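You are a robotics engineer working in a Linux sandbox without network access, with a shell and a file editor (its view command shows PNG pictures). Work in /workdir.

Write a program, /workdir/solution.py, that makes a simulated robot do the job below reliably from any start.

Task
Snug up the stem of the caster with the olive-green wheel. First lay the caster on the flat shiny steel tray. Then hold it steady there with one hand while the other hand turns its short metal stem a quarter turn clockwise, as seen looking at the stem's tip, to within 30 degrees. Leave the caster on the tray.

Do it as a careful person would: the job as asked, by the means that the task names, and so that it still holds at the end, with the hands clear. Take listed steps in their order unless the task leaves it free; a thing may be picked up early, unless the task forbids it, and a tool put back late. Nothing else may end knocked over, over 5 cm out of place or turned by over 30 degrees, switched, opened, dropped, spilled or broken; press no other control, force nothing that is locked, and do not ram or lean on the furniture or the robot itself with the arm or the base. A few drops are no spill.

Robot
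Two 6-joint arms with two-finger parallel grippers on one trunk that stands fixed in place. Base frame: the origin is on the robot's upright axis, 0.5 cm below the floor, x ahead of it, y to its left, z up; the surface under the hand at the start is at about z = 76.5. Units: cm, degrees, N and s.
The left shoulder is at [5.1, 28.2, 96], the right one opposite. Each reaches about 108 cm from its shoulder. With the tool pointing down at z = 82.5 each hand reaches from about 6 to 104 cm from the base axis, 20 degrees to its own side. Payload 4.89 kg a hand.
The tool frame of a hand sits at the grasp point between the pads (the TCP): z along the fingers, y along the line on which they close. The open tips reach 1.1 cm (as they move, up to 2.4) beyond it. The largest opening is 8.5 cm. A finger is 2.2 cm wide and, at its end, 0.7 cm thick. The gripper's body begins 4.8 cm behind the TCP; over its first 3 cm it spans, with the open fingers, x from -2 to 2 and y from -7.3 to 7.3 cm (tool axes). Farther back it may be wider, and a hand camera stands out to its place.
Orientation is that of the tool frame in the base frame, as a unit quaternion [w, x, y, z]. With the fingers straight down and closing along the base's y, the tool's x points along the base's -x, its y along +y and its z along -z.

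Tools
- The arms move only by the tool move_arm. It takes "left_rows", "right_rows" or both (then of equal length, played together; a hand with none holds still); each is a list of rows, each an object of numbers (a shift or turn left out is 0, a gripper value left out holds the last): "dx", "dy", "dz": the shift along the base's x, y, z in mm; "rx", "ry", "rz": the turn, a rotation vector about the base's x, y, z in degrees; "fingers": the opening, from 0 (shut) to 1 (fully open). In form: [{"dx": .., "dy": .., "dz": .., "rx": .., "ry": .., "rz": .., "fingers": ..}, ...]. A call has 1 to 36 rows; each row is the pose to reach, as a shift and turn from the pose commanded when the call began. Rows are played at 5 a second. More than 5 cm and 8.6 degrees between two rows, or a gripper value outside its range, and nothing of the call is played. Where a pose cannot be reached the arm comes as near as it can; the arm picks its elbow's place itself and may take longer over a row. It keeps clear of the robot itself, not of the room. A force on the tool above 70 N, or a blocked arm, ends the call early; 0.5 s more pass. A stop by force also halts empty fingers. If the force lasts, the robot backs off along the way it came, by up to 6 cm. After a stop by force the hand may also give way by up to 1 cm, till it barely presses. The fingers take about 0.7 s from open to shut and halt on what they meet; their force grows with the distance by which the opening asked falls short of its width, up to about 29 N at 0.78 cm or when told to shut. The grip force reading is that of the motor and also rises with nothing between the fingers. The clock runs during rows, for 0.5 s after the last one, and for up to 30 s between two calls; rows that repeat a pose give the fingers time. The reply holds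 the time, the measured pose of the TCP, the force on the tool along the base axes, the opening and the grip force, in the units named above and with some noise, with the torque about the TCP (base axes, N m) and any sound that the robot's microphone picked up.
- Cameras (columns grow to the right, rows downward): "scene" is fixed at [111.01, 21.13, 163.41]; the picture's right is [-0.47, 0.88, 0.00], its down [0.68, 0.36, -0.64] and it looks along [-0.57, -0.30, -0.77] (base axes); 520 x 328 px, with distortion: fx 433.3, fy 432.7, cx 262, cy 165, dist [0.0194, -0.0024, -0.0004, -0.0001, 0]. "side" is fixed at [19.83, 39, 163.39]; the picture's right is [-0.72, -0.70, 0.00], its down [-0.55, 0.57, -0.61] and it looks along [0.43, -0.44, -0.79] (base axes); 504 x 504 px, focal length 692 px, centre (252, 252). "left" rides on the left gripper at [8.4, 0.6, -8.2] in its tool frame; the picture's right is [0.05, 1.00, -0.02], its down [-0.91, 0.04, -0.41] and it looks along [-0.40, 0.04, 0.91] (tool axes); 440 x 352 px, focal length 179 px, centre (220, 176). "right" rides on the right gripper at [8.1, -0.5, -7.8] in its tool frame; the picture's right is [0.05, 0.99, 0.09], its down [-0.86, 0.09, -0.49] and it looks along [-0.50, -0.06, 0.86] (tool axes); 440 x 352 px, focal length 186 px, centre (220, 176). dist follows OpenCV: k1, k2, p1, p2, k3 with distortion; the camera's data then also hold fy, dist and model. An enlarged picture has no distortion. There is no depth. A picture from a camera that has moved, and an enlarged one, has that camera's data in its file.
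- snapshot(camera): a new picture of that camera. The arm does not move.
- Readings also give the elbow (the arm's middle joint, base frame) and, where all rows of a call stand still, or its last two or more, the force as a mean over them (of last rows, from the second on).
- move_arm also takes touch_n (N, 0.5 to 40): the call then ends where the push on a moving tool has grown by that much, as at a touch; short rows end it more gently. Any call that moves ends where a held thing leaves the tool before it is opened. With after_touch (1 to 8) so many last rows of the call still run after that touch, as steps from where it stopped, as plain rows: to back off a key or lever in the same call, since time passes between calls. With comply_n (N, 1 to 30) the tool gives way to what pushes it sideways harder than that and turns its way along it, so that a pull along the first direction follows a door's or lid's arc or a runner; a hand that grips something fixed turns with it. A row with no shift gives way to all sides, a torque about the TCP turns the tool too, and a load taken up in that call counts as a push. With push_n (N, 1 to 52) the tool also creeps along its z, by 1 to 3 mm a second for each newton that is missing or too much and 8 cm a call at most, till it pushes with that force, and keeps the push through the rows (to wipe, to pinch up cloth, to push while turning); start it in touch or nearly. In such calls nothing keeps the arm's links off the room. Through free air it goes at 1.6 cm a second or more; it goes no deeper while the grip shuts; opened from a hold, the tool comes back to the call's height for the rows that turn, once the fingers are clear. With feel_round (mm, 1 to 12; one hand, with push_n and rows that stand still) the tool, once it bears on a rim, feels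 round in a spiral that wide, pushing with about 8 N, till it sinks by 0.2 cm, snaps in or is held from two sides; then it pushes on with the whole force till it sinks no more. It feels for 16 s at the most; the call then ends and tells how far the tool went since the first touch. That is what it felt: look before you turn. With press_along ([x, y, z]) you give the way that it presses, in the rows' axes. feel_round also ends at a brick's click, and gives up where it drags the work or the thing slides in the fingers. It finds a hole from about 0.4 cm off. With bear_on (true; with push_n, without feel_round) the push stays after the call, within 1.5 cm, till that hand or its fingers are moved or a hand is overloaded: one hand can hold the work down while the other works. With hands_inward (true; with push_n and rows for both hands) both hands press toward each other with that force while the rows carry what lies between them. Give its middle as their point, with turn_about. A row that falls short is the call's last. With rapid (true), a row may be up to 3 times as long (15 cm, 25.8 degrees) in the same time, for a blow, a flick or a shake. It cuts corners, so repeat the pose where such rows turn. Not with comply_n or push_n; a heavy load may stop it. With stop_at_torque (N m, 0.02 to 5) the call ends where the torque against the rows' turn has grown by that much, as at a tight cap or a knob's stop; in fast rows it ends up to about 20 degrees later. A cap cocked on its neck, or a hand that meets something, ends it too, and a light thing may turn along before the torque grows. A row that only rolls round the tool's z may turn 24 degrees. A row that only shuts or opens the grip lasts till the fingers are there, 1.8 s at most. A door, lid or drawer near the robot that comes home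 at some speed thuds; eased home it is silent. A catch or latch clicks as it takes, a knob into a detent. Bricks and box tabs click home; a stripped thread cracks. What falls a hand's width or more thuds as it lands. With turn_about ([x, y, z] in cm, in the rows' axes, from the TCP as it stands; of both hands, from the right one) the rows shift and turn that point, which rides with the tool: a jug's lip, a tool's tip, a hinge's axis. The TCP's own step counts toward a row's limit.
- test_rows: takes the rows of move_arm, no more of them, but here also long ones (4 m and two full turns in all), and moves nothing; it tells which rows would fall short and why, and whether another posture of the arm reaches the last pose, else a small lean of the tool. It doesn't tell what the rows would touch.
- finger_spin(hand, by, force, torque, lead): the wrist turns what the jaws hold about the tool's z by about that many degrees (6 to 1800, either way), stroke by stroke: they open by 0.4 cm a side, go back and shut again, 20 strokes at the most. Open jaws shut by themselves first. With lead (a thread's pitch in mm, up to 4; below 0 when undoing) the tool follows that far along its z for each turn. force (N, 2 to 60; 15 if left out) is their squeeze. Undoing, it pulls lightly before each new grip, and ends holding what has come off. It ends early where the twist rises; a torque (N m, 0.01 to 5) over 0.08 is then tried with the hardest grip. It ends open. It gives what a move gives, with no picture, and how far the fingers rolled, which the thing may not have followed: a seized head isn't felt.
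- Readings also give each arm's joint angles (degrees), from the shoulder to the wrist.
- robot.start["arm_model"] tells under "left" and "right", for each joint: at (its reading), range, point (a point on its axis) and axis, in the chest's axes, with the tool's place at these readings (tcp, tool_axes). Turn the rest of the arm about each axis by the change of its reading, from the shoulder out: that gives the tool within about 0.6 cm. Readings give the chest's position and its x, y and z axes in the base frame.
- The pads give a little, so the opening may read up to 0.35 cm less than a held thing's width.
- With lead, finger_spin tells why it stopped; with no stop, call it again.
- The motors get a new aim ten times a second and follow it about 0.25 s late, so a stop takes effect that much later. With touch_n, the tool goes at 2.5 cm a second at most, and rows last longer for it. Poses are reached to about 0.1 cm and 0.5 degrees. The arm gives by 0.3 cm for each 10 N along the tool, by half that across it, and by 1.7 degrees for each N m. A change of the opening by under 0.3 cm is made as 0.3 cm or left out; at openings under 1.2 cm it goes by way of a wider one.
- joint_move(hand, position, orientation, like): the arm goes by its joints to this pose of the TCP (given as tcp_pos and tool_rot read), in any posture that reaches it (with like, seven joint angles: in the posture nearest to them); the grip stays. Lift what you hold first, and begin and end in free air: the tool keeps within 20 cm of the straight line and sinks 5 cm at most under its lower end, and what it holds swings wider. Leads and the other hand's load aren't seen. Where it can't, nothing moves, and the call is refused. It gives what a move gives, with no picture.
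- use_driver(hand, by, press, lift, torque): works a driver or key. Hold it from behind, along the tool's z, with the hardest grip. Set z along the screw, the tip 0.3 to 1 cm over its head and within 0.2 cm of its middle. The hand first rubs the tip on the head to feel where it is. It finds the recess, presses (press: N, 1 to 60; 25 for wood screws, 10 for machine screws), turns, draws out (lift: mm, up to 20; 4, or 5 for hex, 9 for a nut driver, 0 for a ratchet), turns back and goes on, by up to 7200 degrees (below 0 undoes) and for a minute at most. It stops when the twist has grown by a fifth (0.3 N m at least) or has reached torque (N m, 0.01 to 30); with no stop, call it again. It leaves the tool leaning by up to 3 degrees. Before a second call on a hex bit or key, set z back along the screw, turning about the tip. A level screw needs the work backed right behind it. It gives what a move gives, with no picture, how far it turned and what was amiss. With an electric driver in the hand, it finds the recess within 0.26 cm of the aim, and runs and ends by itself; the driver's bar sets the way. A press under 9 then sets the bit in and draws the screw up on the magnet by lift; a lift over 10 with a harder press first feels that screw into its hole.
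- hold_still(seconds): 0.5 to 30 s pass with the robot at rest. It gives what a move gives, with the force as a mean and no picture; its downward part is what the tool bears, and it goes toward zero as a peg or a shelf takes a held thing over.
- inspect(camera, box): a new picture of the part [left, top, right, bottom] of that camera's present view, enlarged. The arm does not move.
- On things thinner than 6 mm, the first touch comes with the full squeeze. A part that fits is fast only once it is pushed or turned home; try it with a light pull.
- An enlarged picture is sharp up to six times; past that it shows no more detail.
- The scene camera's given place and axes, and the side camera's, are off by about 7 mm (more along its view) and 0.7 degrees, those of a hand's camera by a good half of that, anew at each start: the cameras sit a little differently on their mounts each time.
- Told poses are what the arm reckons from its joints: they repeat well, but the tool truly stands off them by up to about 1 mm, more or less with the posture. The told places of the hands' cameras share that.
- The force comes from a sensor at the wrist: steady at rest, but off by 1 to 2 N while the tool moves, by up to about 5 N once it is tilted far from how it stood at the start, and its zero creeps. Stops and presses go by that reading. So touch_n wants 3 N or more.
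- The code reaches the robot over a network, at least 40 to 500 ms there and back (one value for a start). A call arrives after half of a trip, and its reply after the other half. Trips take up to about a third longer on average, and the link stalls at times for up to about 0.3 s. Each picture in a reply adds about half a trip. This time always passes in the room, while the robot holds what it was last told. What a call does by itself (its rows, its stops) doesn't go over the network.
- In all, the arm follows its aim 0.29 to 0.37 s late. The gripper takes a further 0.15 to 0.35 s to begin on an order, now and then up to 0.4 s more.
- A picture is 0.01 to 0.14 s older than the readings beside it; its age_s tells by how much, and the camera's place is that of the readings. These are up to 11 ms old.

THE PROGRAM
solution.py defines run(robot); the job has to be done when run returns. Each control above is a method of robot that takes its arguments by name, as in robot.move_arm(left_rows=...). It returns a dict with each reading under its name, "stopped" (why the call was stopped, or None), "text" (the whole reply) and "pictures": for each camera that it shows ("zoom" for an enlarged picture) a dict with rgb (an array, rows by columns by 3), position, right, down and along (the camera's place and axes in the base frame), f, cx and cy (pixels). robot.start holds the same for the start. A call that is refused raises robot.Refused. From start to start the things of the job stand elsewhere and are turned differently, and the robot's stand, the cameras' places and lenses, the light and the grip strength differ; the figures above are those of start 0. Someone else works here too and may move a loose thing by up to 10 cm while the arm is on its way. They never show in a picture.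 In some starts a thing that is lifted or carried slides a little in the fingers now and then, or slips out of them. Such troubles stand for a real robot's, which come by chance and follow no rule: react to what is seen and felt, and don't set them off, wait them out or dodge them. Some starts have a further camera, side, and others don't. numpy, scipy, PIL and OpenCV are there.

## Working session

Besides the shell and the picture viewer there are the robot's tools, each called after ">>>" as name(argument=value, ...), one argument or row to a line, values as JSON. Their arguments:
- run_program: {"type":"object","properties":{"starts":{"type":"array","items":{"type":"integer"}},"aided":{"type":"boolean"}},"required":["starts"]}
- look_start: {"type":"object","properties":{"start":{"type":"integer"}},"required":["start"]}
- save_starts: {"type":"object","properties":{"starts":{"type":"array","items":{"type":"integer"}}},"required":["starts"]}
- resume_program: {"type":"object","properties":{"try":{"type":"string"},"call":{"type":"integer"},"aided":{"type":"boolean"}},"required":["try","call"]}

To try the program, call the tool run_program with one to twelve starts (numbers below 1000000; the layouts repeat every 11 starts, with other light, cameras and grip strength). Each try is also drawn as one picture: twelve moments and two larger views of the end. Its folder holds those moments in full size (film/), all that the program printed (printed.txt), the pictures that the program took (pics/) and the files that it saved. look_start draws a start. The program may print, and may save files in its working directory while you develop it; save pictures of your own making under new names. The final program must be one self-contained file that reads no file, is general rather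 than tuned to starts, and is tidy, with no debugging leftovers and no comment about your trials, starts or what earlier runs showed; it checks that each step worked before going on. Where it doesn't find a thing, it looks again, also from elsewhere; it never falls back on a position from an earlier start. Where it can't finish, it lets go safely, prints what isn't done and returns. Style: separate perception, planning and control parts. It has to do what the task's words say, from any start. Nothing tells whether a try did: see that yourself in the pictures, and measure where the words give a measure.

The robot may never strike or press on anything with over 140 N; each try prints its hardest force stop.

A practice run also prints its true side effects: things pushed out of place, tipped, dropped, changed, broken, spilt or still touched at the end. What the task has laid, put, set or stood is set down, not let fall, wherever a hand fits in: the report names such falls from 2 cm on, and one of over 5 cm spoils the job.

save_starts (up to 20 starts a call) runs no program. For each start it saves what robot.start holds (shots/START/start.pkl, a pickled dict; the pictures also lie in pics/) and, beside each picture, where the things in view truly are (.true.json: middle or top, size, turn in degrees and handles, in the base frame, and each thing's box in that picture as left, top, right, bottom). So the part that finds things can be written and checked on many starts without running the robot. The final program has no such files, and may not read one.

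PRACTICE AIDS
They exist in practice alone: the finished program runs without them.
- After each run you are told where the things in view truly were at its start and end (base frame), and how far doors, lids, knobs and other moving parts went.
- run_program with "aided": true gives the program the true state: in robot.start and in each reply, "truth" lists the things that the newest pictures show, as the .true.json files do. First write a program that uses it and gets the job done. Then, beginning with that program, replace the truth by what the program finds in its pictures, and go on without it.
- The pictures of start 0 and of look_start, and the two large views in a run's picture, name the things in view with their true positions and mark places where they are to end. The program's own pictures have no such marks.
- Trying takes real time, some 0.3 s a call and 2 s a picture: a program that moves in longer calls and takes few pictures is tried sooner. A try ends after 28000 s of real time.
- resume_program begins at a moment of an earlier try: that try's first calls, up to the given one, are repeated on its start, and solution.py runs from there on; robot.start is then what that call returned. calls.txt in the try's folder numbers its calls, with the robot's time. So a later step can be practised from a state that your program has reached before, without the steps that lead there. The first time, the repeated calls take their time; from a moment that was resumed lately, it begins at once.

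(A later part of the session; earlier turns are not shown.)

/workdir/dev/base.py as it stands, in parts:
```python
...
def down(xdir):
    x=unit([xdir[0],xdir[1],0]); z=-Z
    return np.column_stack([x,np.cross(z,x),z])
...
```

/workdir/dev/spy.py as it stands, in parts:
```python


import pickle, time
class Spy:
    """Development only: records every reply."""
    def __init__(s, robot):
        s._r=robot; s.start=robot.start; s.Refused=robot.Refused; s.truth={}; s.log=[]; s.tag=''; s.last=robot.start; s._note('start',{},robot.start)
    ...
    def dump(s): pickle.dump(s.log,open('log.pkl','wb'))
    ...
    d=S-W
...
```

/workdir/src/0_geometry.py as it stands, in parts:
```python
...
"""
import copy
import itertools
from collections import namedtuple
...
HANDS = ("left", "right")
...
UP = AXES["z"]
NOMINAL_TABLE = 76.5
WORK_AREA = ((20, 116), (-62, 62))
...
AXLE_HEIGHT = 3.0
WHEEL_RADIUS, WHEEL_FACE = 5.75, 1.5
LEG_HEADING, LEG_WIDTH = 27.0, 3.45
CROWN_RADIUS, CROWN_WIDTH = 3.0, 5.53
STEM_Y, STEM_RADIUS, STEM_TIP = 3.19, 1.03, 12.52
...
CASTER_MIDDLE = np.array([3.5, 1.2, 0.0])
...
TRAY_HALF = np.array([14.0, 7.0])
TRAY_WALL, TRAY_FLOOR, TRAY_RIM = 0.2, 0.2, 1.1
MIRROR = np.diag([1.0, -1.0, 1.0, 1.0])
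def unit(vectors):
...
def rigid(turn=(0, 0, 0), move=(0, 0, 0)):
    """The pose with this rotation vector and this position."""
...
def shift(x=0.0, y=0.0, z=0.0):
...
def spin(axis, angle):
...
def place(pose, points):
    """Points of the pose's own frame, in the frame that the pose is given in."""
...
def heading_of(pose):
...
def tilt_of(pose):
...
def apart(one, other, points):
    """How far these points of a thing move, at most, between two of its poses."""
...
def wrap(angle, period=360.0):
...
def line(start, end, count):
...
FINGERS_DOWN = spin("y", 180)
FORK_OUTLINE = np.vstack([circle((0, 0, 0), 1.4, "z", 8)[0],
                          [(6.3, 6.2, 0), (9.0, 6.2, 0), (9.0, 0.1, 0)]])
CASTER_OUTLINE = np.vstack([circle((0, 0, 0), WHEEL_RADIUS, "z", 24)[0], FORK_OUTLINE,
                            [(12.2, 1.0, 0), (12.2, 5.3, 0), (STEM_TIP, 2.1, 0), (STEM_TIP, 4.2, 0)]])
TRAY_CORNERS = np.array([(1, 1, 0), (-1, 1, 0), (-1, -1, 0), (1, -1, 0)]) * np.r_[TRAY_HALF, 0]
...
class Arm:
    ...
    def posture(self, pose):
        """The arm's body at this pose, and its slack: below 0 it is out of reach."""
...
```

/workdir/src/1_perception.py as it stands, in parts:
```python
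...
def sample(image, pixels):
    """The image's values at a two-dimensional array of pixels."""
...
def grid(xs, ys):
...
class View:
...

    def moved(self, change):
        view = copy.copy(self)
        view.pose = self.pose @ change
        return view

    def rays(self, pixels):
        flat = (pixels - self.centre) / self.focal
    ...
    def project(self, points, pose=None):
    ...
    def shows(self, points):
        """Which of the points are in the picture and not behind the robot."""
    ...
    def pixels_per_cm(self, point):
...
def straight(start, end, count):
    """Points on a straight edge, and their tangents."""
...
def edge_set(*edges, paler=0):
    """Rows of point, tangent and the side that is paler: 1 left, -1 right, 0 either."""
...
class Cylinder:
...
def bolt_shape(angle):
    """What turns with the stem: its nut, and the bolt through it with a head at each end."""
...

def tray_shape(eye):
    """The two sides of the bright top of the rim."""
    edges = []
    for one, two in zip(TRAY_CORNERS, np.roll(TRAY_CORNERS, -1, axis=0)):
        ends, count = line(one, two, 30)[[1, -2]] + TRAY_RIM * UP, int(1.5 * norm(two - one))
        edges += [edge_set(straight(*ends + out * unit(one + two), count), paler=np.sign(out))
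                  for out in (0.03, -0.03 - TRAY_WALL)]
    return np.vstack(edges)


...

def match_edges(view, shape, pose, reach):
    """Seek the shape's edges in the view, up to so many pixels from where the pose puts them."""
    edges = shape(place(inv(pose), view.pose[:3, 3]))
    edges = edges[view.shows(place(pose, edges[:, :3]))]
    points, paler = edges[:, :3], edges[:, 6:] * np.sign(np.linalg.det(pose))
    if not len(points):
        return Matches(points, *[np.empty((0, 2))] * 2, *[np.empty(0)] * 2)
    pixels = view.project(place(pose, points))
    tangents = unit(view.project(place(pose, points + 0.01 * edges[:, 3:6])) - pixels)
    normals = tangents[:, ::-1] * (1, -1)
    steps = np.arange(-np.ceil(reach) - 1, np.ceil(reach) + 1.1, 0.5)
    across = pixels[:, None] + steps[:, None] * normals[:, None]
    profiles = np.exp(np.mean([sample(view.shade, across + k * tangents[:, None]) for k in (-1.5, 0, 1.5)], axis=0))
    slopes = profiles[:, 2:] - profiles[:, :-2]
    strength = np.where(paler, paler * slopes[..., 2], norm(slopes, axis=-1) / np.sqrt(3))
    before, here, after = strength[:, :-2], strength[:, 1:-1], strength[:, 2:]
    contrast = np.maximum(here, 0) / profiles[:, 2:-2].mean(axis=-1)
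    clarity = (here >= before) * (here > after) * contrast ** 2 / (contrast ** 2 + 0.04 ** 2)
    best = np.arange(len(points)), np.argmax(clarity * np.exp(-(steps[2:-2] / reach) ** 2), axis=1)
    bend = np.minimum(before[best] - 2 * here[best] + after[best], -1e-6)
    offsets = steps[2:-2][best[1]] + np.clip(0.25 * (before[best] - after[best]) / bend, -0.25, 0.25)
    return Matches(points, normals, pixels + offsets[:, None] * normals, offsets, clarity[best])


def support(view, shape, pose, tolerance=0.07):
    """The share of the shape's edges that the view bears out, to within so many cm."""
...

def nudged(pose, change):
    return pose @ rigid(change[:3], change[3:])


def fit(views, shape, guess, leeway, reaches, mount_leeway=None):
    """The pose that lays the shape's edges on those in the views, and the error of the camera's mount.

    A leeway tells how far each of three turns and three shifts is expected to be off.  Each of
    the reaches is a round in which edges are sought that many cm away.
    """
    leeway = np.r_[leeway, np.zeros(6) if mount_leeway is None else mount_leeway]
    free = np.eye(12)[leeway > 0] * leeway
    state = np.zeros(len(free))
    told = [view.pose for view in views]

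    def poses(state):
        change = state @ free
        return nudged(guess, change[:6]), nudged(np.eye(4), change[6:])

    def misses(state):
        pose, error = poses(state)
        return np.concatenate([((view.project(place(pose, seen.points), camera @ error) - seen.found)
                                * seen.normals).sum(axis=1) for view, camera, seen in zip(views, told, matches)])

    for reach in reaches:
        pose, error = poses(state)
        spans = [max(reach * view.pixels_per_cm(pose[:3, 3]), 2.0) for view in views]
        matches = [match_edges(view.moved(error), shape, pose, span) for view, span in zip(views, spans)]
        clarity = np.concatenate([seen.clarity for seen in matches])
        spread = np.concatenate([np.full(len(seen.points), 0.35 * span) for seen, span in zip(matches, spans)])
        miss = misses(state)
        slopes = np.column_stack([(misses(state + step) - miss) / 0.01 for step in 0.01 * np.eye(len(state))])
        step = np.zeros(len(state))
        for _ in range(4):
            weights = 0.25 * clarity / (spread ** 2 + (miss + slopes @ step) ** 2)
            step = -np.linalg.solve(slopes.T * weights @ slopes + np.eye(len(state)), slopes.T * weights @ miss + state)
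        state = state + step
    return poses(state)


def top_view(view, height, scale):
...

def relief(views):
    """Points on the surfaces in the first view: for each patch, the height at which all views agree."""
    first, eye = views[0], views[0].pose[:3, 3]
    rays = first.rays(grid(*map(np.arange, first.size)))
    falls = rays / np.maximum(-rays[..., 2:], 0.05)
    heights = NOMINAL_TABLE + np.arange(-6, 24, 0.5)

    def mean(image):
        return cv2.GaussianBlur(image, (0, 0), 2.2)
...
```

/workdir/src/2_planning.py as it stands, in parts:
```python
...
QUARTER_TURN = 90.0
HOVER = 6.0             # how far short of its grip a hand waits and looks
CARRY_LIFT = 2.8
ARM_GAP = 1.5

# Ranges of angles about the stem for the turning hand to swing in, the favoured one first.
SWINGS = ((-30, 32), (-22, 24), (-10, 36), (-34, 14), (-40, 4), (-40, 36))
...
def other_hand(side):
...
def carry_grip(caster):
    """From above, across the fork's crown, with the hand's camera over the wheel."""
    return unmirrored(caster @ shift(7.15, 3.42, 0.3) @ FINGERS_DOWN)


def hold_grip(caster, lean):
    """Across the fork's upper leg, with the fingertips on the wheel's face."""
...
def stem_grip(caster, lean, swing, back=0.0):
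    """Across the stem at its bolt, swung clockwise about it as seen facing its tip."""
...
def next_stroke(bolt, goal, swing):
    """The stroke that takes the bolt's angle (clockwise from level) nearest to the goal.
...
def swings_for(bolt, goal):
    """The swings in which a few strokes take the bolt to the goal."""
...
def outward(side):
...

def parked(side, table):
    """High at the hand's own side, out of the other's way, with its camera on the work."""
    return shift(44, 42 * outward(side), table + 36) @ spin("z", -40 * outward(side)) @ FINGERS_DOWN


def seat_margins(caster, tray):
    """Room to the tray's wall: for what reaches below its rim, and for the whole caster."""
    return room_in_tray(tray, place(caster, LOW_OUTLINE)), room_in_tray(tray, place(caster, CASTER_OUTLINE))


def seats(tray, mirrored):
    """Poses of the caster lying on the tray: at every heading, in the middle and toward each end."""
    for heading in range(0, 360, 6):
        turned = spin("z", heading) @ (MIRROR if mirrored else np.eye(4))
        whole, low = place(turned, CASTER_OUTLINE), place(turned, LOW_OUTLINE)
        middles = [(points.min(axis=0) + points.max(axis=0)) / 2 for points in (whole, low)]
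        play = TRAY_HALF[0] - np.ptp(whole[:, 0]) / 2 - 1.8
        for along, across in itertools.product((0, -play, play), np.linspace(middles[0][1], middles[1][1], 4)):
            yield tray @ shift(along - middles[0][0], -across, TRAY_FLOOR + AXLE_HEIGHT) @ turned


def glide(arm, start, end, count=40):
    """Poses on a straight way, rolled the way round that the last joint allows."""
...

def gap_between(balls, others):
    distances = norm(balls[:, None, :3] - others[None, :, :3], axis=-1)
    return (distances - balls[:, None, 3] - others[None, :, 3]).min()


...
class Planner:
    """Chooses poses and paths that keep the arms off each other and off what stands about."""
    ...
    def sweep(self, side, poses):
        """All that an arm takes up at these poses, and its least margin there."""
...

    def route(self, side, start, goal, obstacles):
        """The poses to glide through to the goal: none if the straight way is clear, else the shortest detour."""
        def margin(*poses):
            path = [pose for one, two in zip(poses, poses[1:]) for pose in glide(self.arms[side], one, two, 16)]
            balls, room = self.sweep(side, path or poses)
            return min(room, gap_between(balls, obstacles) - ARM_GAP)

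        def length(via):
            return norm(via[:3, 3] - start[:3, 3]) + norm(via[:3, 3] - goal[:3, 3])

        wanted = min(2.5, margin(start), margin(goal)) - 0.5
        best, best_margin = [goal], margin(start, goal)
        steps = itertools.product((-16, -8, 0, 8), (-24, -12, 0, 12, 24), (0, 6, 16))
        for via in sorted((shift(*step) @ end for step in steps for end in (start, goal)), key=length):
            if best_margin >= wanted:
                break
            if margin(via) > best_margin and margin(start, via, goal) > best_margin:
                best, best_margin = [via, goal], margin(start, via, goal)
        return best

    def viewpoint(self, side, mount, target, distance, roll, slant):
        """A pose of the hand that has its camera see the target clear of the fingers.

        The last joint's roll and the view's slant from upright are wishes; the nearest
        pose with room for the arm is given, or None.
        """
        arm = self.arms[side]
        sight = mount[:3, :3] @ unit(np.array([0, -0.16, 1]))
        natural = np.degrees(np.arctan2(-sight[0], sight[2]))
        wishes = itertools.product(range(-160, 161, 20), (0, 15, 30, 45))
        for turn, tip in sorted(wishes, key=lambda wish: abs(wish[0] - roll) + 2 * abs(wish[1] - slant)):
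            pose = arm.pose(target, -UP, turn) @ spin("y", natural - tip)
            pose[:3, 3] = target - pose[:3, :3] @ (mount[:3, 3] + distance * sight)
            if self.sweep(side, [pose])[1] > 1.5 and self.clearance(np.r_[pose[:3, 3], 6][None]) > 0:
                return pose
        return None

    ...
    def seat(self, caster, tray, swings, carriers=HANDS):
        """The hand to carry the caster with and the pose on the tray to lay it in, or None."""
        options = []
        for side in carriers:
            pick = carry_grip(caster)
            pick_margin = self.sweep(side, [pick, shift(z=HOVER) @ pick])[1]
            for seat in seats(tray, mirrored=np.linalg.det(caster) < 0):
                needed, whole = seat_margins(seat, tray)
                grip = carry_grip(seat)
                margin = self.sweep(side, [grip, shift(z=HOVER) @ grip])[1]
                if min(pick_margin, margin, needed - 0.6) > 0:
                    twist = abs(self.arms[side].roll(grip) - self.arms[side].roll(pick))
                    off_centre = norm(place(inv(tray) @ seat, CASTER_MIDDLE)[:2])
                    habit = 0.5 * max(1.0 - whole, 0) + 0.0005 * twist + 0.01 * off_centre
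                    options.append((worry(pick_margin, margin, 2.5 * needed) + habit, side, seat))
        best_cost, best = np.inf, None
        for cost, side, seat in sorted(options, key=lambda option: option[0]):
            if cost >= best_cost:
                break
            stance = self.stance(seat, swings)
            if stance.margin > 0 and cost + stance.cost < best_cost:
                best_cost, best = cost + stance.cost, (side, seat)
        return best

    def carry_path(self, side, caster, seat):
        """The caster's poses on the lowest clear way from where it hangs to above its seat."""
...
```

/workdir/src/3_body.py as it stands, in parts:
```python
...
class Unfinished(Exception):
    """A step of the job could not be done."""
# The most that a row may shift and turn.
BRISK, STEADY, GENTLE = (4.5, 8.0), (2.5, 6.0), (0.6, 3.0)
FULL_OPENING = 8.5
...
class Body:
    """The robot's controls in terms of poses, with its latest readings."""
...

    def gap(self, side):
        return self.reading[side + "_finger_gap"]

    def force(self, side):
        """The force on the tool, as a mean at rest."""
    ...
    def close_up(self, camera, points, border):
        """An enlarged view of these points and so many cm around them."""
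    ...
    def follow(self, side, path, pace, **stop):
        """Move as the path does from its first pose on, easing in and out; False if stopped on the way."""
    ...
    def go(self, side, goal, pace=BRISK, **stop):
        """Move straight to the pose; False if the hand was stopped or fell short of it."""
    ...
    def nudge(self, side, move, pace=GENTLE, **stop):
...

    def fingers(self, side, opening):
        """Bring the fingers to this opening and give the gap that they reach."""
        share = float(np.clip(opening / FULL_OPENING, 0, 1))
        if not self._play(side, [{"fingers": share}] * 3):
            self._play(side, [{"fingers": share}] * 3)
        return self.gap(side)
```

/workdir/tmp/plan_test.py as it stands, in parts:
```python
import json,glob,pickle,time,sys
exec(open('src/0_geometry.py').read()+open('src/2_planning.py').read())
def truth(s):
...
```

```bash
cd /workdir && python3 - <<'E'
s=open('src/1_perception.py').read()
a=s.index('def nudged')
s=s[:a]+'''def nudged(pose, change):
    return pose @ rigid(change[:3], change[3:])


def adjust(misses, state, weights, spread):
    """One robust least-squares step; the state is counted in the errors that are to be expected."""
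    miss, ones = misses(state), np.eye(len(state))
    slopes = np.column_stack([(misses(state + 0.01 * one) - miss) / 0.01 for one in ones])
    step = np.zeros(len(state))
    for _ in range(4):
        weighted = slopes.T * (0.25 * weights / (spread ** 2 + (miss + slopes @ step) ** 2))
        step = -np.linalg.solve(weighted @ slopes + ones, weighted @ miss + state)
    return state + step


Sighting = namedtuple("Sighting", "support pose")

# Rounds of a fit: in each, edges are sought so many cm away.
FINE = (0.3, 0.2, 0.12, 0.08, 0.08)
NEAR = (0.45, 0.45) + FINE
WIDE = (1.0, 0.8, 0.6) + NEAR


def best_of(sightings):
    return max(sightings, key=lambda sighting: sighting.support, default=Sighting(0.0, None))


def fit(view, shape, guess, leeway, rounds):
    """Lay the shape's edges on those in the view; the leeway is the guess's error in three turns and three shifts."""
    def pose_at(state):
        return nudged(guess, state * leeway)

    def misses(state):
        return matches.misses(view, pose_at(state), view.pose)

    state = np.zeros(6)
    for reach in rounds:
        span = max(reach * view.pixels_per_cm(guess[:3, 3]), 2.0)
        matches = match_edges(view, shape, pose_at(state), span)
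        state = adjust(misses, state, matches.clarity, 0.35 * span)
    return Sighting(support(view, shape, pose_at(state)), pose_at(state))


def mount_error(views, casters):
    """How a hand's camera truly sits, from the casters that it saw from several sides.

    Gives the correction of its pose and the one caster that all views then show, or None
    if they do not agree on one.
    """
    leeway = np.array([3, 3, 3, 2, 2, 2, 0.5, 0.5, 0.5, 0.5, 0.5, 0.8])
    matches = [match_edges(view, caster_shape, caster, 2.5) for view, caster in zip(views, casters)]

    def poses_at(state):
        change = state * leeway
        return nudged(np.eye(4), change[6:]), nudged(casters[-1], change[:6])

    def misses(state):
        error, caster = poses_at(state)
        return np.concatenate([seen.misses(view, caster, view.pose @ error) for view, seen in zip(views, matches)])

    state = np.zeros(12)
    for spread in (2.0, 2.0, 1.0, 0.7, 0.7):
        state = adjust(misses, state, np.concatenate([seen.clarity for seen in matches]), spread)
    agreed = np.percentile(np.abs(misses(state)), 80) < 1.6 and np.abs(state[6:]).max() < 4
    return poses_at(state) if agreed else None


def top_view(view, height, scale):
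    """The picture laid on a level plane over the work: its shade, where it is seen, and each cell's place."""
    cells = grid(*(np.arange(low, high, 1 / scale) for low, high in WORK_AREA))
    points = np.dstack([cells, np.full(cells.shape[:2], height)])
    return sample(view.shade, view.project(points)), view.shows(points), points


def slopes_of(image):
    return [cv2.Sobel(image, cv2.CV_32F, *order, scale=1 / 8) for order in ((1, 0), (0, 1))]


def spot_wheel(view, table):
    """The level pose at which the view shows rings most like those of the wheel."""
    scale = 4
    shade, seen, points = top_view(view, table + AXLE_HEIGHT + WHEEL_FACE, scale)
    slopes = np.dstack(slopes_of(shade[..., 2]))
    slopes *= seen[..., None] / (norm(slopes, axis=-1, keepdims=True) + 0.04)
    offsets = grid(*[np.arange(-7 * scale, 7 * scale + 1) / scale] * 2)
    eye, sightings = view.pose[:3, 3], []
    for size in np.arange(0.88, 1.2, 0.03):
        rings = sum(sign * np.exp(-((norm(offsets, axis=-1) / size - radius) / 0.22) ** 2)
                    for radius, sign in ((3.6, -1), (4.1, 1), (4.8, -1)))
        votes = sum(cv2.filter2D(slopes[..., k], -1, rings * unit(offsets)[..., k]) for k in (0, 1))
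        face = eye + (points.reshape(-1, 3)[np.argmax(votes)] - eye) / size
        if -2 < face[2] - points[0, 0, 2] < 3:
            sightings.append(Sighting(votes.max() / np.abs(rings).sum(), shift(*face - WHEEL_FACE * UP)))
    return best_of(sightings)


def spot_caster(view, table):
    """The caster, wherever the view shows it and on whichever side it lies, or None."""
    likeness, wheel = spot_wheel(view, table)
    if likeness < 0.27:
        return None
    wheel = best_of(fit(view, wheel_shape, nudged(wheel, (x, y, 0, 0, 0, 0)), (6, 6, 0, 1, 1, 1), NEAR)
                    for x, y in ((0, 0), (14, 0), (-14, 0), (0, 14), (0, -14))).pose
    guesses = []
    for base, side in itertools.product((wheel, shift(*wheel[:3, 3])), (np.eye(4), MIRROR)):
        guess = max((base @ spin("z", heading) @ side for heading in range(0, 360, 4)),
                    key=lambda pose: support(view, caster_shape, pose, 0.15))
        guesses += [guess @ spin("z", step) for step in (-4, 0, 4)]
    sighting = best_of(fit(view, caster_shape, guess, (4, 4, 4, 0.5, 0.5, 0.5), NEAR) for guess in guesses)
    return Sighting(likeness * view.shows(place(sighting.pose, CASTER_OUTLINE)).mean(), sighting.pose)


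def measure(view, shape, guesses, leeway, rounds, needed):
    """The pose that fits best, from any of the guesses, or None if the view does not bear it out."""
    sighting = best_of(fit(view, shape, guess, leeway, rounds) for guess in guesses)
    return sighting.pose if sighting.support >= needed else None


def measure_caster(view, guess):
    guesses = [guess @ spin("z", step) for step in (-3, 0, 3)]
    return measure(view, caster_shape, guesses, (4, 4, 4, 0.5, 0.5, 0.5), FINE, 0.62)


def measure_carried(view, guess, tool):
    """The caster in the fingers, where it may have slid down or drooped."""
    guesses = [tool @ shift(z=slide) @ spin("y", -droop) @ inv(tool) @ guess
               for slide in (0, 0.5, 1.0, 1.5) for droop in range(-4, 25, 4)]
    return measure(view, caster_shape, guesses, (3, 4, 2, 0.3, 0.3, 0.4), NEAR, 0.58)


def measure_held(view, guess):
    """The caster from its stem's side, after the holding hand may have swivelled it a little."""
    guesses = [guess @ shift(3.0 + slide, 1.5) @ spin("z", swivel) @ shift(-3.0, -1.5)
               for slide in (-0.3, 0, 0.3) for swivel in range(-6, 7, 2)]
    return measure(view, caster_shape, guesses, (1.5, 1.5, 2, 0.3, 0.3, 0.15), FINE, 0.45)


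def measure_bolt(views, caster):
    """The bolt's angle, clockwise from level as seen facing the stem's tip, or None if none stands out."""
    def score(angle, tolerance):
        shape = bolt_shape(angle)
        return np.mean([support(view, shape, caster, tolerance) for view in views])

    angles = np.arange(0, 360, 4)
    scores = np.array([score(angle, 0.06) for angle in angles])
    best = angles[np.argmax(scores)]
    if scores.max() - scores[np.abs(wrap(angles - best, 180)) > 20].max() < 0.07:
        return None
    best = max(range(best - 3, best + 4), key=lambda angle: score(angle, 0.04))
    return wrap(-best * np.sign(np.linalg.det(caster)), 180)


def spot_tray(view, table):
    """Where the view best shows a smooth, grey oblong of the tray's size, or None."""
    scale = 2
    shade, seen, points = top_view(view, table + TRAY_RIM / 2, 2 * scale)
    shade = cv2.GaussianBlur(shade, (0, 0), 1.0)[::2, ::2]
    seen, points = seen[::2, ::2], points[::2, ::2]
    along_x, along_y = (slope * seen[..., None] for slope in slopes_of(shade))
    grain = np.hypot(along_x.mean(axis=-1), along_y.mean(axis=-1))
    typical = np.median(grain[seen]) + 0.002 if seen.any() else 1.0
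    grey = seen & (np.ptp(shade, axis=-1) < 0.6) & (shade.max(axis=-1) > 4.0)
    smooth = grey * typical / (grain + typical)
    length, width = np.rint(TRAY_HALF * scale).astype(int)
    offsets = grid(*[np.arange(-length - 6, length + 7)] * 2)

    def mean_over(image, patch):
        return cv2.filter2D(image.astype(np.float32), -1, patch / patch.sum(), borderType=cv2.BORDER_CONSTANT)

    sightings = []
    for heading in range(0, 180, 3):
        axes = spin("z", heading)[:2, :2].astype(np.float32)
        local = offsets @ axes
        within = np.abs(local) < (length - 3, width - 3)
        steps = [norm(along_x * axes[0, k] + along_y * axes[1, k], axis=-1) for k in (0, 1)]
        walls = []
        for k, half in enumerate((length, width)):
            edge = ndimage.maximum_filter(steps[k] / (steps[k] + 3 * steps[1 - k] + 2 * typical), 3)
            walls += [mean_over(edge, within[..., 1 - k] & (np.abs(local[..., k] - at) < 0.6)) for at in (-half, half)]
        scores = mean_over(smooth, within.all(axis=-1)) * (np.mean(walls, axis=0) + np.min(walls, axis=0)) / 2
        x, y, _ = points.reshape(-1, 3)[np.argmax(scores)]
        sightings.append(Sighting(scores.max(), shift(x, y, table) @ spin("z", heading)))
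    return best_of(sightings) if best_of(sightings).support > 0.28 else None


def measure_tray(view, guess, height_leeway=0.05):
    """The tray by its rim, which has to show on at least three sides."""
    steps = itertools.product((-0.5, 0, 0.5), (-0.5, 0, 0.5), (-height_leeway, height_leeway))
    tray = measure(view, tray_shape, [guess @ shift(*step) for step in steps], (0, 0, 3, 1, 1, height_leeway), WIDE, 0.4)
    if tray is None:
        return None
    walls = [support(view, lambda eye, wall=wall: wall, tray) for wall in TRAY_WALLS]
    return tray if sorted(walls)[1] > 0.2 else None


'''+s[s.index('def relief'):]
a=s.index('def tray_shape'); b=s.index('def match_edges')
s=s[:a]+'''def rim_edges(one, two):
    """The two sides of the bright top of the tray's wall between two corners."""
    ends, count = line(one, two, 30)[[1, -2]] + TRAY_RIM * UP, int(1.5 * norm(two - one))
    return np.vstack([edge_set(straight(*ends + out * unit(one + two), count), paler=np.sign(out))
                      for out in (0.03, -0.03 - TRAY_WALL)])


TRAY_WALLS = [rim_edges(one, two) for one, two in zip(TRAY_CORNERS, np.roll(TRAY_CORNERS, -1, axis=0))]


def tray_shape(eye):
    return np.vstack(TRAY_WALLS)


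class Matches(namedtuple("Matches", "points normals found offsets clarity")):
    """Edge points of a thing, their normals in a picture, the pixels on these at which the
    picture has an edge, how far that is from where it was expected, and how clear it is."""

    def misses(self, view, pose, camera):
        return ((view.project(place(pose, self.points), camera) - self.found) * self.normals).sum(axis=1)


'''+s[b:]
s=s.replace('''    def moved(self, change):
        view = copy.copy(self)
        view.pose = self.pose @ change
        return view

''','')
open('src/1_perception.py','w').write(s)
s=open('src/0_geometry.py').read()
s=s.replace("import copy\n","")
open('src/0_geometry.py','w').write(s)

s=open('src/2_planning.py').read()
s=s.replace("shift(7.15, 3.42, 0.3)","shift(7.15, 3.44, -0.1)")
a=s.index('def parked'); b=s.index('def seat_margins')
s=s[:a]+'''def overhead(side, x, y):
    """High over the table, so far ahead and so far to the hand's own side."""
    return shift(x, y * outward(side), NOMINAL_TABLE + 36) @ FINGERS_DOWN


def parked(side, target):
    """At the hand's own side, out of the other's way, with its camera on the target."""
    position = overhead(side, 44, 42)[:3, 3]
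    x, y, z = target - position
    lean = np.clip(np.degrees(np.arctan2(np.hypot(x, y), -z)) - 22, 0, 35)
    return shift(*position) @ spin("z", np.degrees(np.arctan2(y, x))) @ FINGERS_DOWN @ spin("y", -lean)


def turn_goal(first, now):
    """The bolt's angle to aim for: a quarter turn on from how it stood at first, and from how it stands now."""
    return first + QUARTER_TURN + np.clip((now - first) / 2, -15, 15)


'''+s[b:]
s=s.replace('''def seats(tray''','''def lies_on(caster, tray):
    """Whether the caster lies flat on the tray's floor, with room to turn its stem."""
    needed, whole = seat_margins(caster, tray)
    height = place(inv(tray) @ caster, CASTER_MIDDLE)[2] - TRAY_FLOOR - AXLE_HEIGHT
    return needed > 0 and whole > -1.5 and abs(height) < 0.6 and tilt_of(caster) < 5


def seats(tray''')
s=s.replace('''def gap_between''','''def legs_of(path):
    """A caster's path cut into short legs."""
    length = sum(apart(one, two, CASTER_OUTLINE) for one, two in zip(path, path[1:]))
    return np.array_split(np.array(path), int(length / 12) + 1)


def gap_between''')
a=s.index('    def route'); b=s.index('    def viewpoint')
s=s[:a]+'''    def route(self, side, start, goal, other_arm):
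        """The poses to glide through: the goal alone if the straight way is clear, else the shortest detour."""
        def margins(*poses):
            path = [pose for one, two in zip(poses, poses[1:]) for pose in glide(self.arms[side], one, two, 20)]
            balls, room = self.sweep(side, path or poses)
            return np.array([room, gap_between(balls, other_arm) - ARM_GAP])

        def spare(*poses):
            return (margins(*poses) - wanted).min()

        def length(via):
            return norm(via[:3, 3] - start[:3, 3]) + norm(via[:3, 3] - goal[:3, 3])

        wanted = np.minimum(np.minimum(margins(start), margins(goal)), 2.3) - 0.3
        best, best_spare = [goal], spare(start, goal)
        steps = itertools.product((-16, -8, 0, 8), (-24, -12, 0, 12, 24), (0, 6, 16))
        for via in sorted((shift(*step) @ end for step in steps for end in (start, goal)), key=length):
            if best_spare >= 0:
                break
            if spare(via) > best_spare and spare(start, via, goal) > best_spare:
                best, best_spare = [via, goal], spare(start, via, goal)
        return best

'''+s[b:]
s=s.replace("if stance.margin > 0 and cost","if stance.margin > LEAST_MARGIN and cost").replace("ARM_GAP = 1.5\n","ARM_GAP = 1.5\nLEAST_MARGIN = -0.4     # how much of the room kept for safety a stance may use up\n")
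s+='''
    def carrying(self, side, path, grip):
        """The hand's poses for a caster's path: leaning to keep it level in this grip, if there is room for that."""
        poses = [caster @ grip for caster in path]
        return poses if self.sweep(side, poses)[1] > 0 else [carry_grip(caster) for caster in path]
'''
open('src/2_planning.py','w').write(s)

s=open('src/3_body.py').read()
s=s.replace("BRISK, STEADY, GENTLE = (4.5, 8.0), (2.5, 6.0), (0.6, 3.0)","BRISK, STEADY, GENTLE, CREEPING = (4.5, 8.0), (2.5, 6.0), (0.6, 3.0), (0.25, 3.0)")
open('src/3_body.py','w').write(s)
E
cat > src/4_scout.py <<'E'


# =============================================================================
# Control: taking the cameras to where they are needed
# =============================================================================

class Scout:
    """Moves the hands through free air, looks, and keeps what is known of the scene."""

    SURVEY_STATIONS = ((50, 30), (68, 6))
    SEARCH_STATIONS = ((60, 30), (78, 20), (62, 0), (40, 6), (36, 30))

    def __init__(self, body):
        self.body = body
        self.table, self.caster, self.tray, self.bolt = NOMINAL_TABLE, None, None, None
        self.clutter = np.empty((0, 3))
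        self.planner = Planner(body.arms, self.table, self.clutter)
        self.tray_leads, self.at_rest = [], set()

    def travel(self, side, goal):
        other = other_hand(side)
        other_arm = self.body.arms[other].posture(self.body.pose(other)).balls
        self.at_rest.discard(side)
        for _ in range(2):
            route = self.planner.route(side, self.body.pose(side), goal, other_arm)
            if all(self.body.go(side, pose) for pose in route):
                return
            self.body.nudge(side, 3 * UP, STEADY)
        raise Unfinished(f"the {side} hand could not get to where it was needed")

    def park(self, *sides):
        target = np.array([68, 0, self.table]) if self.tray is None else self.tray[:3, 3]
        for side in sides:
            if side not in self.at_rest:
                self.travel(side, parked(side, target))
                self.at_rest.add(side)

    def _look_at(self, side, target, distance, roll, slant):
        """Bring a hand's camera to bear on a point; False if it has no room for that."""
        pose = self.planner.viewpoint(side, self.body.mounts[side], target, distance, roll, slant)
        if pose is not None:
            self.park(other_hand(side))
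            self.travel(side, pose)
        return pose is not None

    def _set_table(self, height):
        self.table = height
        self.planner = Planner(self.body.arms, height, self.clutter + height * UP)

    def survey(self):
        """Look the table over from above: its height, what stands on it, and roughly the caster and the tray."""
        self.park(HANDS[1])
        sweeps = []
        for side in HANDS:
            for x, y in self.SURVEY_STATIONS:
                sweeps.append([])
                for ahead, aside in ((0, 0), (6, 0), (0, 6)):
                    self.travel(side, overhead(side, x + ahead, y + aside))
                    sweeps[-1].append(self.body.view(side))
            self.park(side)
        surfaces = [points for points in map(relief, sweeps) if len(points) > 2000]
        if not surfaces:
            raise Unfinished("the table could not be made out")
        levels = [np.median(points[:, 2]) for points in surfaces]
        table = np.mean(levels)

        views = [sweep[0] for sweep in sweeps]
        views += [self.body.view(camera) for camera in self.body.cameras if camera not in HANDS]
        casters = [seen for seen in (spot_caster(view, table) for view in views) if seen]
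        trays = [seen for seen in (spot_tray(view, table) for view in views) if seen]
        self.clutter = standing_about(np.vstack([points - level * UP for points, level in zip(surfaces, levels)]),
                                      [seen.pose for seen in casters])
        self._set_table(table)
        self.tray_leads = [seen.pose for seen in sorted(trays, key=lambda seen: -seen.support)[:3]]
        self.caster = best_of(casters).pose if casters else self._search(spot_caster, "caster")

    def _views_from_elsewhere(self):
        self.park(*HANDS)
        yield from map(self.body.view, self.body.cameras)
        for side in HANDS:
            for station in self.SEARCH_STATIONS:
                self.travel(side, overhead(side, *station))
                yield self.body.view(side)
            self.park(side)

    def _search(self, spot, name):
        """Look from one place after another till the thing shows plainly; give its rough pose."""
        sightings = []
        for seen in filter(None, (spot(view, self.table) for view in self._views_from_elsewhere())):
            sightings.append(seen)
            if seen.support > 0.48:
                break
        self.park(*HANDS)
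        if not sightings:
            raise Unfinished(f"the {name} was not found")
        return best_of(sightings).pose

    def sight_caster(self, side, tolerance):
        """Look for the caster from where the hand stands.

        Gives the close view if the caster is within the tolerance of where it was believed to be.
        """
        expected, seen = self.caster, spot_caster(self.body.view(side), self.table)
        if seen is None:
            return None
        view = self.body.close_up(side, place(seen.pose, CASTER_OUTLINE), 2.5)
        measured = measure_caster(view, seen.pose)
        self.caster = seen.pose if measured is None else measured
        return view if measured is not None and apart(expected, measured, CASTER_OUTLINE) < tolerance else None

    def examine_caster(self, side, roll=None, slant=0):
        """Measure the caster from near, following it if it lies elsewhere; give the close view."""
        roll = self.body.roll(side) if roll is None else roll
        for change in (0, 0, 40, -40, 100, -100):
            expected = self.caster
            if self._look_at(side, place(expected, CASTER_MIDDLE), 26, roll + change, slant):
                view = self.sight_caster(side, tolerance=5.0)
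                if view:
                    return view
            if self.caster is expected:
                self.caster = self._search(spot_caster, "caster")
        raise Unfinished("the caster could not be made out")

    def calibrate(self, side):
        """Learn how the hand's camera sits, and how the bolt stands, by viewing the caster from three sides."""
        for _ in range(3):
            views, casters = [], []
            for roll, slant in ((-80, 0), (0, 45), (80, 0)):
                views.append(self.examine_caster(side, roll, slant))
                casters.append(self.caster)
            solution = mount_error(views, casters)
            if solution:
                error, self.caster = solution
                self.body.corrections[side] = self.body.corrections[side] @ error
                for view in views:
                    view.pose = view.pose @ error
                self.read_bolt(views, self.bolt or 0.0)
                return
        raise Unfinished(f"the {side} hand's views of the caster did not agree")

    def read_bolt(self, views, near):
        """Take the bolt's angle from these views, within a quarter turn of the given one; False if it is unclear."""
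        angle = measure_bolt(views, self.caster)
        if angle is not None:
            self.bolt = near + wrap(angle - near, 180)
        return angle is not None

    def sight_tray(self, side, guess, height_leeway=0.05):
        """Measure the tray from where the hand stands, at the guess or else anywhere in view; False if unseen."""
        def measured_at(pose):
            return measure_tray(self.body.close_up(side, place(pose, TRAY_CORNERS), 3.0), pose, height_leeway)

        tray = measured_at(guess)
        if tray is None:
            seen = spot_tray(self.body.view(side), self.table)
            tray = measured_at(seen.pose) if seen else None
        if tray is not None:
            self.tray = tray
        return tray is not None

    def examine_tray(self):
        """Measure the tray from near, with the nearer hand; the table's height follows from it."""
        def leads():
            yield from self.tray_leads if self.tray is None else [self.tray] * 2
            yield from [self._search(spot_tray, "tray")] * 2

        for lead, roll in zip(leads(), itertools.cycle((0, 60))):
            sides = sorted(HANDS, key=lambda side: norm(lead[:3, 3] - self.body.pose(side)[:3, 3]))
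            side = next((side for side in sides if self._look_at(side, lead[:3, 3], 38, roll, 15)), None)
            if side and self.sight_tray(side, lead, height_leeway=0.6):
                self._set_table(self.tray[2, 3])
                self.at_rest.clear()
                return
        raise Unfinished("the tray could not be made out")

    def sight_stem(self, side, near):
        """Measure the held caster and its bolt from where the turning hand stands; False if either is unclear."""
        view = self.body.close_up(side, place(self.caster, [(9, STEM_Y, 0), (12, STEM_Y, 0)]), 4.0)
        measured = measure_held(view, self.caster)
        if measured is None:
            return False
        self.caster = measured
        return self.read_bolt([view], near)

    def sight_carried(self, side, grip):
        """Measure the caster in the hand, which last had this pose in the caster's frame."""
        tool = self.body.pose(side)
        measured = measure_carried(self.body.view(side), tool @ inv(grip), tool)
        self.caster = tool @ inv(grip) if measured is None else measured
E
cat > src/5_job.py <<'E'


# =============================================================================
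# Control: the job, step by step
# =============================================================================

class Carrier:
    """A hand that takes the caster by its crown, carries it and sets it down."""

    def __init__(self, body, scout, side):
        self.body, self.scout, self.side = body, scout, side
        self.unloaded, self.grip = 0.0, None

    def _load(self):
        return self.unloaded - self.body.force(self.side)[2]

    def _has_crown(self):
        return abs(self.body.gap(self.side) - CROWN_WIDTH) < 0.4

    def _note_grip(self):
        self.grip = inv(self.scout.caster) @ self.body.pose(self.side)

    def _still_carried(self):
        """Feel whether the caster hangs in the fingers, and see how."""
        if self._load() < 4 or not self._has_crown():
            return False
        self.scout.sight_carried(self.side, self.grip)
        self._note_grip()
        return True

    def take(self):
        """Grip the caster where it is believed to lie and lift it a little; False if that fails."""
        body, scout, side = self.body, self.scout, self.side
        scout.park(other_hand(side))
        scout.travel(side, shift(z=HOVER) @ carry_grip(scout.caster))
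        if not scout.sight_caster(side, tolerance=1.0):
            return False
        expected = scout.caster
        if not body.go(side, carry_grip(expected), GENTLE, touch_n=6):
            return False
        seen = measure_carried(body.view(side), expected, body.pose(side))
        if seen is None or apart(seen, expected, FORK_OUTLINE) > 1.0:
            return False
        self.unloaded = body.force(side)[2]
        body.fingers(side, 0)
        if not self._has_crown():
            return False
        self._note_grip()
        height = place(expected, CASTER_MIDDLE)[2] - AXLE_HEIGHT - scout.table
        body.nudge(side, max(CARRY_LIFT + 0.4 - height, 2.0) * UP)
        return self._still_carried()

    def carry(self, seat):
        """Bring the caster low over the table to above the seat; False if it slips out or meets something."""
        planner = self.scout.planner
        for leg in legs_of(planner.carry_path(self.side, self.scout.caster, seat)):
            poses = [self.body.pose(self.side)] + planner.carrying(self.side, leg, self.grip)
            if not (self.body.follow(self.side, poses, STEADY, touch_n=6) and self._still_carried()):
                return False
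        return True

    def set_down(self, seat):
        """Lower the caster, level, onto the seat."""
        for height in (1.5, 0.3):
            pose, = self.scout.planner.carrying(self.side, [shift(z=height) @ seat], self.grip)
            if not (self.body.go(self.side, pose, GENTLE, touch_n=5) and self._still_carried()):
                break

    def let_go(self):
        """Lower what the hand bears till its weight is taken, then open and rise."""
        body, side = self.body, self.side
        for _ in range(60):
            if self.grip is None or self._load() < 2.5:
                break
            height = place(body.pose(side) @ inv(self.grip), FORK_OUTLINE)[:, 2].min() - AXLE_HEIGHT - self.scout.table
            body.nudge(side, -max(height - 1.5, 0.2) * UP, CREEPING, touch_n=15)
        self.grip = None
        if body.gap(side) < CROWN_WIDTH + 1:
            body.fingers(side, CROWN_WIDTH + 1.8)
        body.rise(side, self.scout.table + AXLE_HEIGHT + HOVER + 1)
        body.fingers(side, FULL_OPENING)


class Job:
    """The steps of the job, each checked before the next."""

    def __init__(self, robot):
        self.body = Body(robot)
        self.scout = Scout(self.body)
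        self.carrier, self.first_bolt, self.goal = None, None, None
        self.to_do = ["the caster is not laid on the tray", "the stem is not turned a quarter turn"]

    def do(self):
        self.look_around()
        for _ in range(3):
            stance = self.lay_on_tray()
            self.to_do = self.to_do[-1:]
            turned = self.hold(stance) and self.turn_stem(stance)
            self.release(stance)
            self.scout.examine_caster(stance.holder)
            self.scout.examine_tray()
            if turned and lies_on(self.scout.caster, self.scout.tray):
                self.to_do = []
                self.scout.park(*HANDS)
                return
        raise Unfinished("the stem would not turn as it should")

    def look_around(self):
        self.scout.survey()
        for side in HANDS:
            self.scout.calibrate(side)
        if self.scout.bolt is None:
            raise Unfinished("the bolt through the stem could not be made out")
        self.first_bolt = self.scout.bolt
        self.scout.examine_tray()

    def _swings(self):
        bolt = self.scout.bolt
        return swings_for(bolt, turn_goal(self.first_bolt, bolt) if self.goal is None else self.goal)

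    def _stance_on_tray(self):
        """How the hands can work on the caster as it lies, or None if it has to be laid anew."""
        if not lies_on(self.scout.caster, self.scout.tray):
            return None
        stance = self.scout.planner.stance(self.scout.caster, self._swings())
        return stance if stance.margin > LEAST_MARGIN else None

    def _seat(self, carriers):
        plan = self.scout.planner.seat(self.scout.caster, self.scout.tray, self._swings(), carriers)
        if plan is None:
            raise Unfinished("no place on the tray is in reach of both hands")
        return plan

    def lay_on_tray(self):
        """Get the caster to lie on the tray where both hands can work on it, and give their stance."""
        for _ in range(8):
            stance = self._stance_on_tray()
            if stance:
                return stance
            side, seat = self._seat(HANDS)
            self.carrier = Carrier(self.body, self.scout, side)
            lifted = self.carrier.take()
            if lifted:
                self._deliver(seat)
            self.carrier.let_go()
            self.carrier = None
            self.scout.read_bolt([self.scout.examine_caster(side)], self.scout.bolt)
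            if lifted:
                self.scout.examine_tray()
        raise Unfinished("the caster could not be got onto the tray")

    def _deliver(self, seat):
        """Carry the caster to its seat and lower it, while the free hand watches that the tray stays there."""
        side = self.carrier.side
        for _ in range(3):
            if not self.carrier.carry(seat):
                return
            planned = min(seat_margins(seat, self.scout.tray))
            self.scout.sight_tray(other_hand(side), self.scout.tray)
            if min(seat_margins(seat, self.scout.tray)) > planned - 0.8:
                self.carrier.set_down(seat)
                return
            _, seat = self._seat([side])

    def _holds(self, side):
        return abs(self.body.gap(side) - LEG_WIDTH) < 0.5

    def hold(self, stance):
        """Grip the fork's leg, bearing lightly on the wheel; False if that fails."""
        body, scout, side = self.body, self.scout, stance.holder
        scout.park(stance.turner)
        scout.travel(side, shift(z=HOVER) @ hold_grip(scout.caster, stance.hold_lean))
        if not scout.sight_caster(side, tolerance=1.0):
            return False
        body.fingers(side, LEG_WIDTH + 2)
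        if not body.go(side, shift(z=1.0) @ hold_grip(scout.caster, stance.hold_lean), GENTLE, touch_n=4):
            return False
        body.nudge(side, -1.3 * UP, CREEPING, touch_n=3)
        body.fingers(side, 0)
        return self._holds(side)

    def _read_stem(self, stance, near):
        """Look at the stem with the turning hand, from one side after another till it shows clearly."""
        for swing in (0, *stance.swing):
            self.scout.travel(stance.turner, stem_grip(self.scout.caster, stance.turn_lean, swing, HOVER))
            self.body.fingers(stance.turner, 7.0)
            if self.scout.sight_stem(stance.turner, near):
                return True
        return False

    def turn_stem(self, stance):
        """Turn the stem stroke by stroke, reading its bolt after each; False if it is not at the goal."""
        scout = self.scout
        if not self._read_stem(stance, scout.bolt):
            return False
        if self.goal is None:
            self.goal = turn_goal(self.first_bolt, scout.bolt)
        for _ in range(6):
            stroke = next_stroke(scout.bolt, self.goal, stance.swing)
            if abs(self.goal - scout.bolt) < abs(self.goal - stroke.bolt) + 7 or not self._holds(stance.holder):
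                break
            self._stroke(stance, stroke)
            if not self._read_stem(stance, (scout.bolt + stroke.bolt) / 2):
                return False
        return abs(self.goal - scout.bolt) < 12

    def _stroke(self, stance, stroke):
        """Go in, shut, swing if the fingers have what was meant, open and back out."""
        body, side = self.body, stance.turner

        def grip(swing, back=0.0):
            return stem_grip(self.scout.caster, stance.turn_lean, swing, back)

        if not body.go(side, grip(stroke.start, 4.0)):
            return
        body.fingers(side, stroke.opening)
        if body.go(side, grip(stroke.start), GENTLE, touch_n=5):
            if abs(body.fingers(side, 0) - stroke.width) < 0.5:
                body.follow(side, [grip(swing) for swing in np.linspace(stroke.start, stroke.end, 20)],
                            GENTLE, touch_n=25)
            body.fingers(side, body.gap(side) + 0.9)
        body.nudge(side, -4.0 * body.pose(side)[:3, 2], STEADY)

    def release(self, stance):
        """Take the turning hand away, then ease off the wheel and let the fork go."""
        self.scout.park(stance.turner)
        self.body.nudge(stance.holder, 0.15 * UP)
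        self.body.fingers(stance.holder, max(self.body.gap(stance.holder), LEG_WIDTH + 2))
        self.body.rise(stance.holder, self.scout.table + 2 * AXLE_HEIGHT + HOVER)
        self.body.fingers(stance.holder, FULL_OPENING)

    def stand_down(self):
        """Set down what is carried, open both hands and draw them back."""
        if self.carrier:
            self.carrier.let_go()
        for side in sorted(HANDS, key=lambda side: self.body.pose(side)[2, 3]):
            if self.body.pose(side)[2, 3] < self.scout.table + 2 * AXLE_HEIGHT + HOVER:
                self.body.fingers(side, self.body.gap(side) + 1.5)
                self.body.nudge(side, -HOVER * self.body.pose(side)[:3, 2], touch_n=15)
        self.scout.park(*HANDS)


def run(robot):
    job = Job(robot)
    try:
        job.do()
        print(f"Done: the caster lies on the tray, its stem turned {job.scout.bolt - job.first_bolt:.0f} degrees clockwise.")
    except (Unfinished, robot.Refused) as trouble:
        print(f"Not done: {'; '.join(job.to_do) or 'the hands are not drawn back'} ({trouble}).")
        try:
            job.stand_down()
        except (Unfinished, robot.Refused) as trouble:
            print(f"The hands are not fully drawn back ({trouble}).")
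E
cat >> src/1_perception.py <<'E'


def standing_about(points, casters):
    """Of points with their heights over the table, those that rise from it and are not the caster's."""
    points = points[points[:, 2] > 1.8]
    for caster in casters:
        spine = place(caster, line((0, 0, 0), (9, STEM_Y, 0), 5))
        beside = norm(points[:, None, :2] - spine[:, :2], axis=-1).min(axis=1) > WHEEL_RADIUS + 3
        points = points[beside]
    return points
E
python3 - <<'E'
s=open('/workdir/src/3_body.py').read()
s=s.replace('''    def gap(self, side):''','''    def roll(self, side):
        return self.arms[side].roll(self.pose(side))

    def gap(self, side):''')
s=s.replace('''    def fingers(self, side, opening):
        """Bring the fingers to this opening and give the gap that they reach."""
''','''    def rise(self, side, height):
        """Go straight up to this height, if the hand is lower."""
        if self.pose(side)[2, 3] < height:
            self.nudge(side, (height - self.pose(side)[2, 3]) * UP, STEADY)

    def fingers(self, side, opening):
        """Bring the fingers to this opening and give the gap that they reach."""
''')
open('/workdir/src/3_body.py','w').write(s)
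E
cat > dev/trace.py <<'E'

_plain_run=run
def run(robot):
    spy=Spy(robot); g=globals()
    def fmt(x):
        if isinstance(x,np.ndarray) and x.shape==(4,4): return '<%.1f %.1f %.2f h%.0f t%.0f%s>'%(*x[:3,3],heading_of(x),tilt_of(x),' M' if np.linalg.det(x)<0 else '')
        if isinstance(x,(float,np.floating)): return '%.2f'%x
        if isinstance(x,(tuple,list)): return '('+' '.join(map(fmt,x))+')'
        if isinstance(x,View): return 'view'
        return str(x)
    def wrapf(f,name,tag=False,only=lambda r:True):
        def w(*a,**k):
            old=spy.tag; t0=time.process_time()
            if tag: spy.tag=name
            r=f(*a,**k); spy.tag=old
            if only(r): print(len(spy.log)-1,'t%.0f'%spy.last['t'],name,*[x for x in a if isinstance(x,str)],'->',fmt(r),'[%.0fs]'%(time.process_time()-t0) if time.process_time()-t0>5 else '')
            return r
        return w
    def measure(view, shape, guesses, leeway, rounds, needed):
        s = best_of(fit(view, shape, guess, leeway, rounds) for guess in guesses)
        print(len(spy.log)-1,'  measure',shape.__name__,needed,fmt(s),'LOW' if s.support<needed else '')
        return s.pose if s.support >= needed else None
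    g['measure']=measure
    for n in ('mount_error','measure_bolt','next_stroke','lies_on')[:2]+('lies_on',): g[n]=wrapf(g[n],n)
    for n in ('spot_caster','spot_tray'): g[n]=wrapf(g[n],n)
    for c,ns in ((Scout,'survey _search examine_tray sight_stem'),(Carrier,'take carry set_down let_go _load'),(Job,'hold turn_stem _stroke _seat _stance_on_tray release')):
        for n in ns.split(): setattr(c,n,wrapf(getattr(c,n),n,True))
    Planner.route=wrapf(Planner.route,'route',only=lambda r:len(r)>1)
    Body.go=wrapf(Body.go,'GO',only=lambda r:not r); Body.follow=wrapf(Body.follow,'FOLLOW',only=lambda r:not r); Body.fingers=wrapf(Body.fingers,'fingers',only=lambda r:r<6.5)
    import io,contextlib
    buf=io.StringIO()
    try:
        with contextlib.redirect_stdout(buf): _plain_run(spy)
    finally:
        spy.dump(); open('trace.txt','w').write(buf.getvalue()); print(buf.getvalue().splitlines()[-1])
E
cat > dev/build.sh <<'E'
cd /workdir; if [ "$1" = final ]; then cat src/*.py > solution.py; else cat src/*.py dev/spy.py dev/trace.py > solution.py; fi; python3 -c "import solution"; rm -rf __pycache__; wc -l solution.py
E
sh dev/build.sh; python3 -m pyflakes solution.py 2>&1 | head
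```

```text
1548 solution.py
python3.13: No module named pyflakes
```

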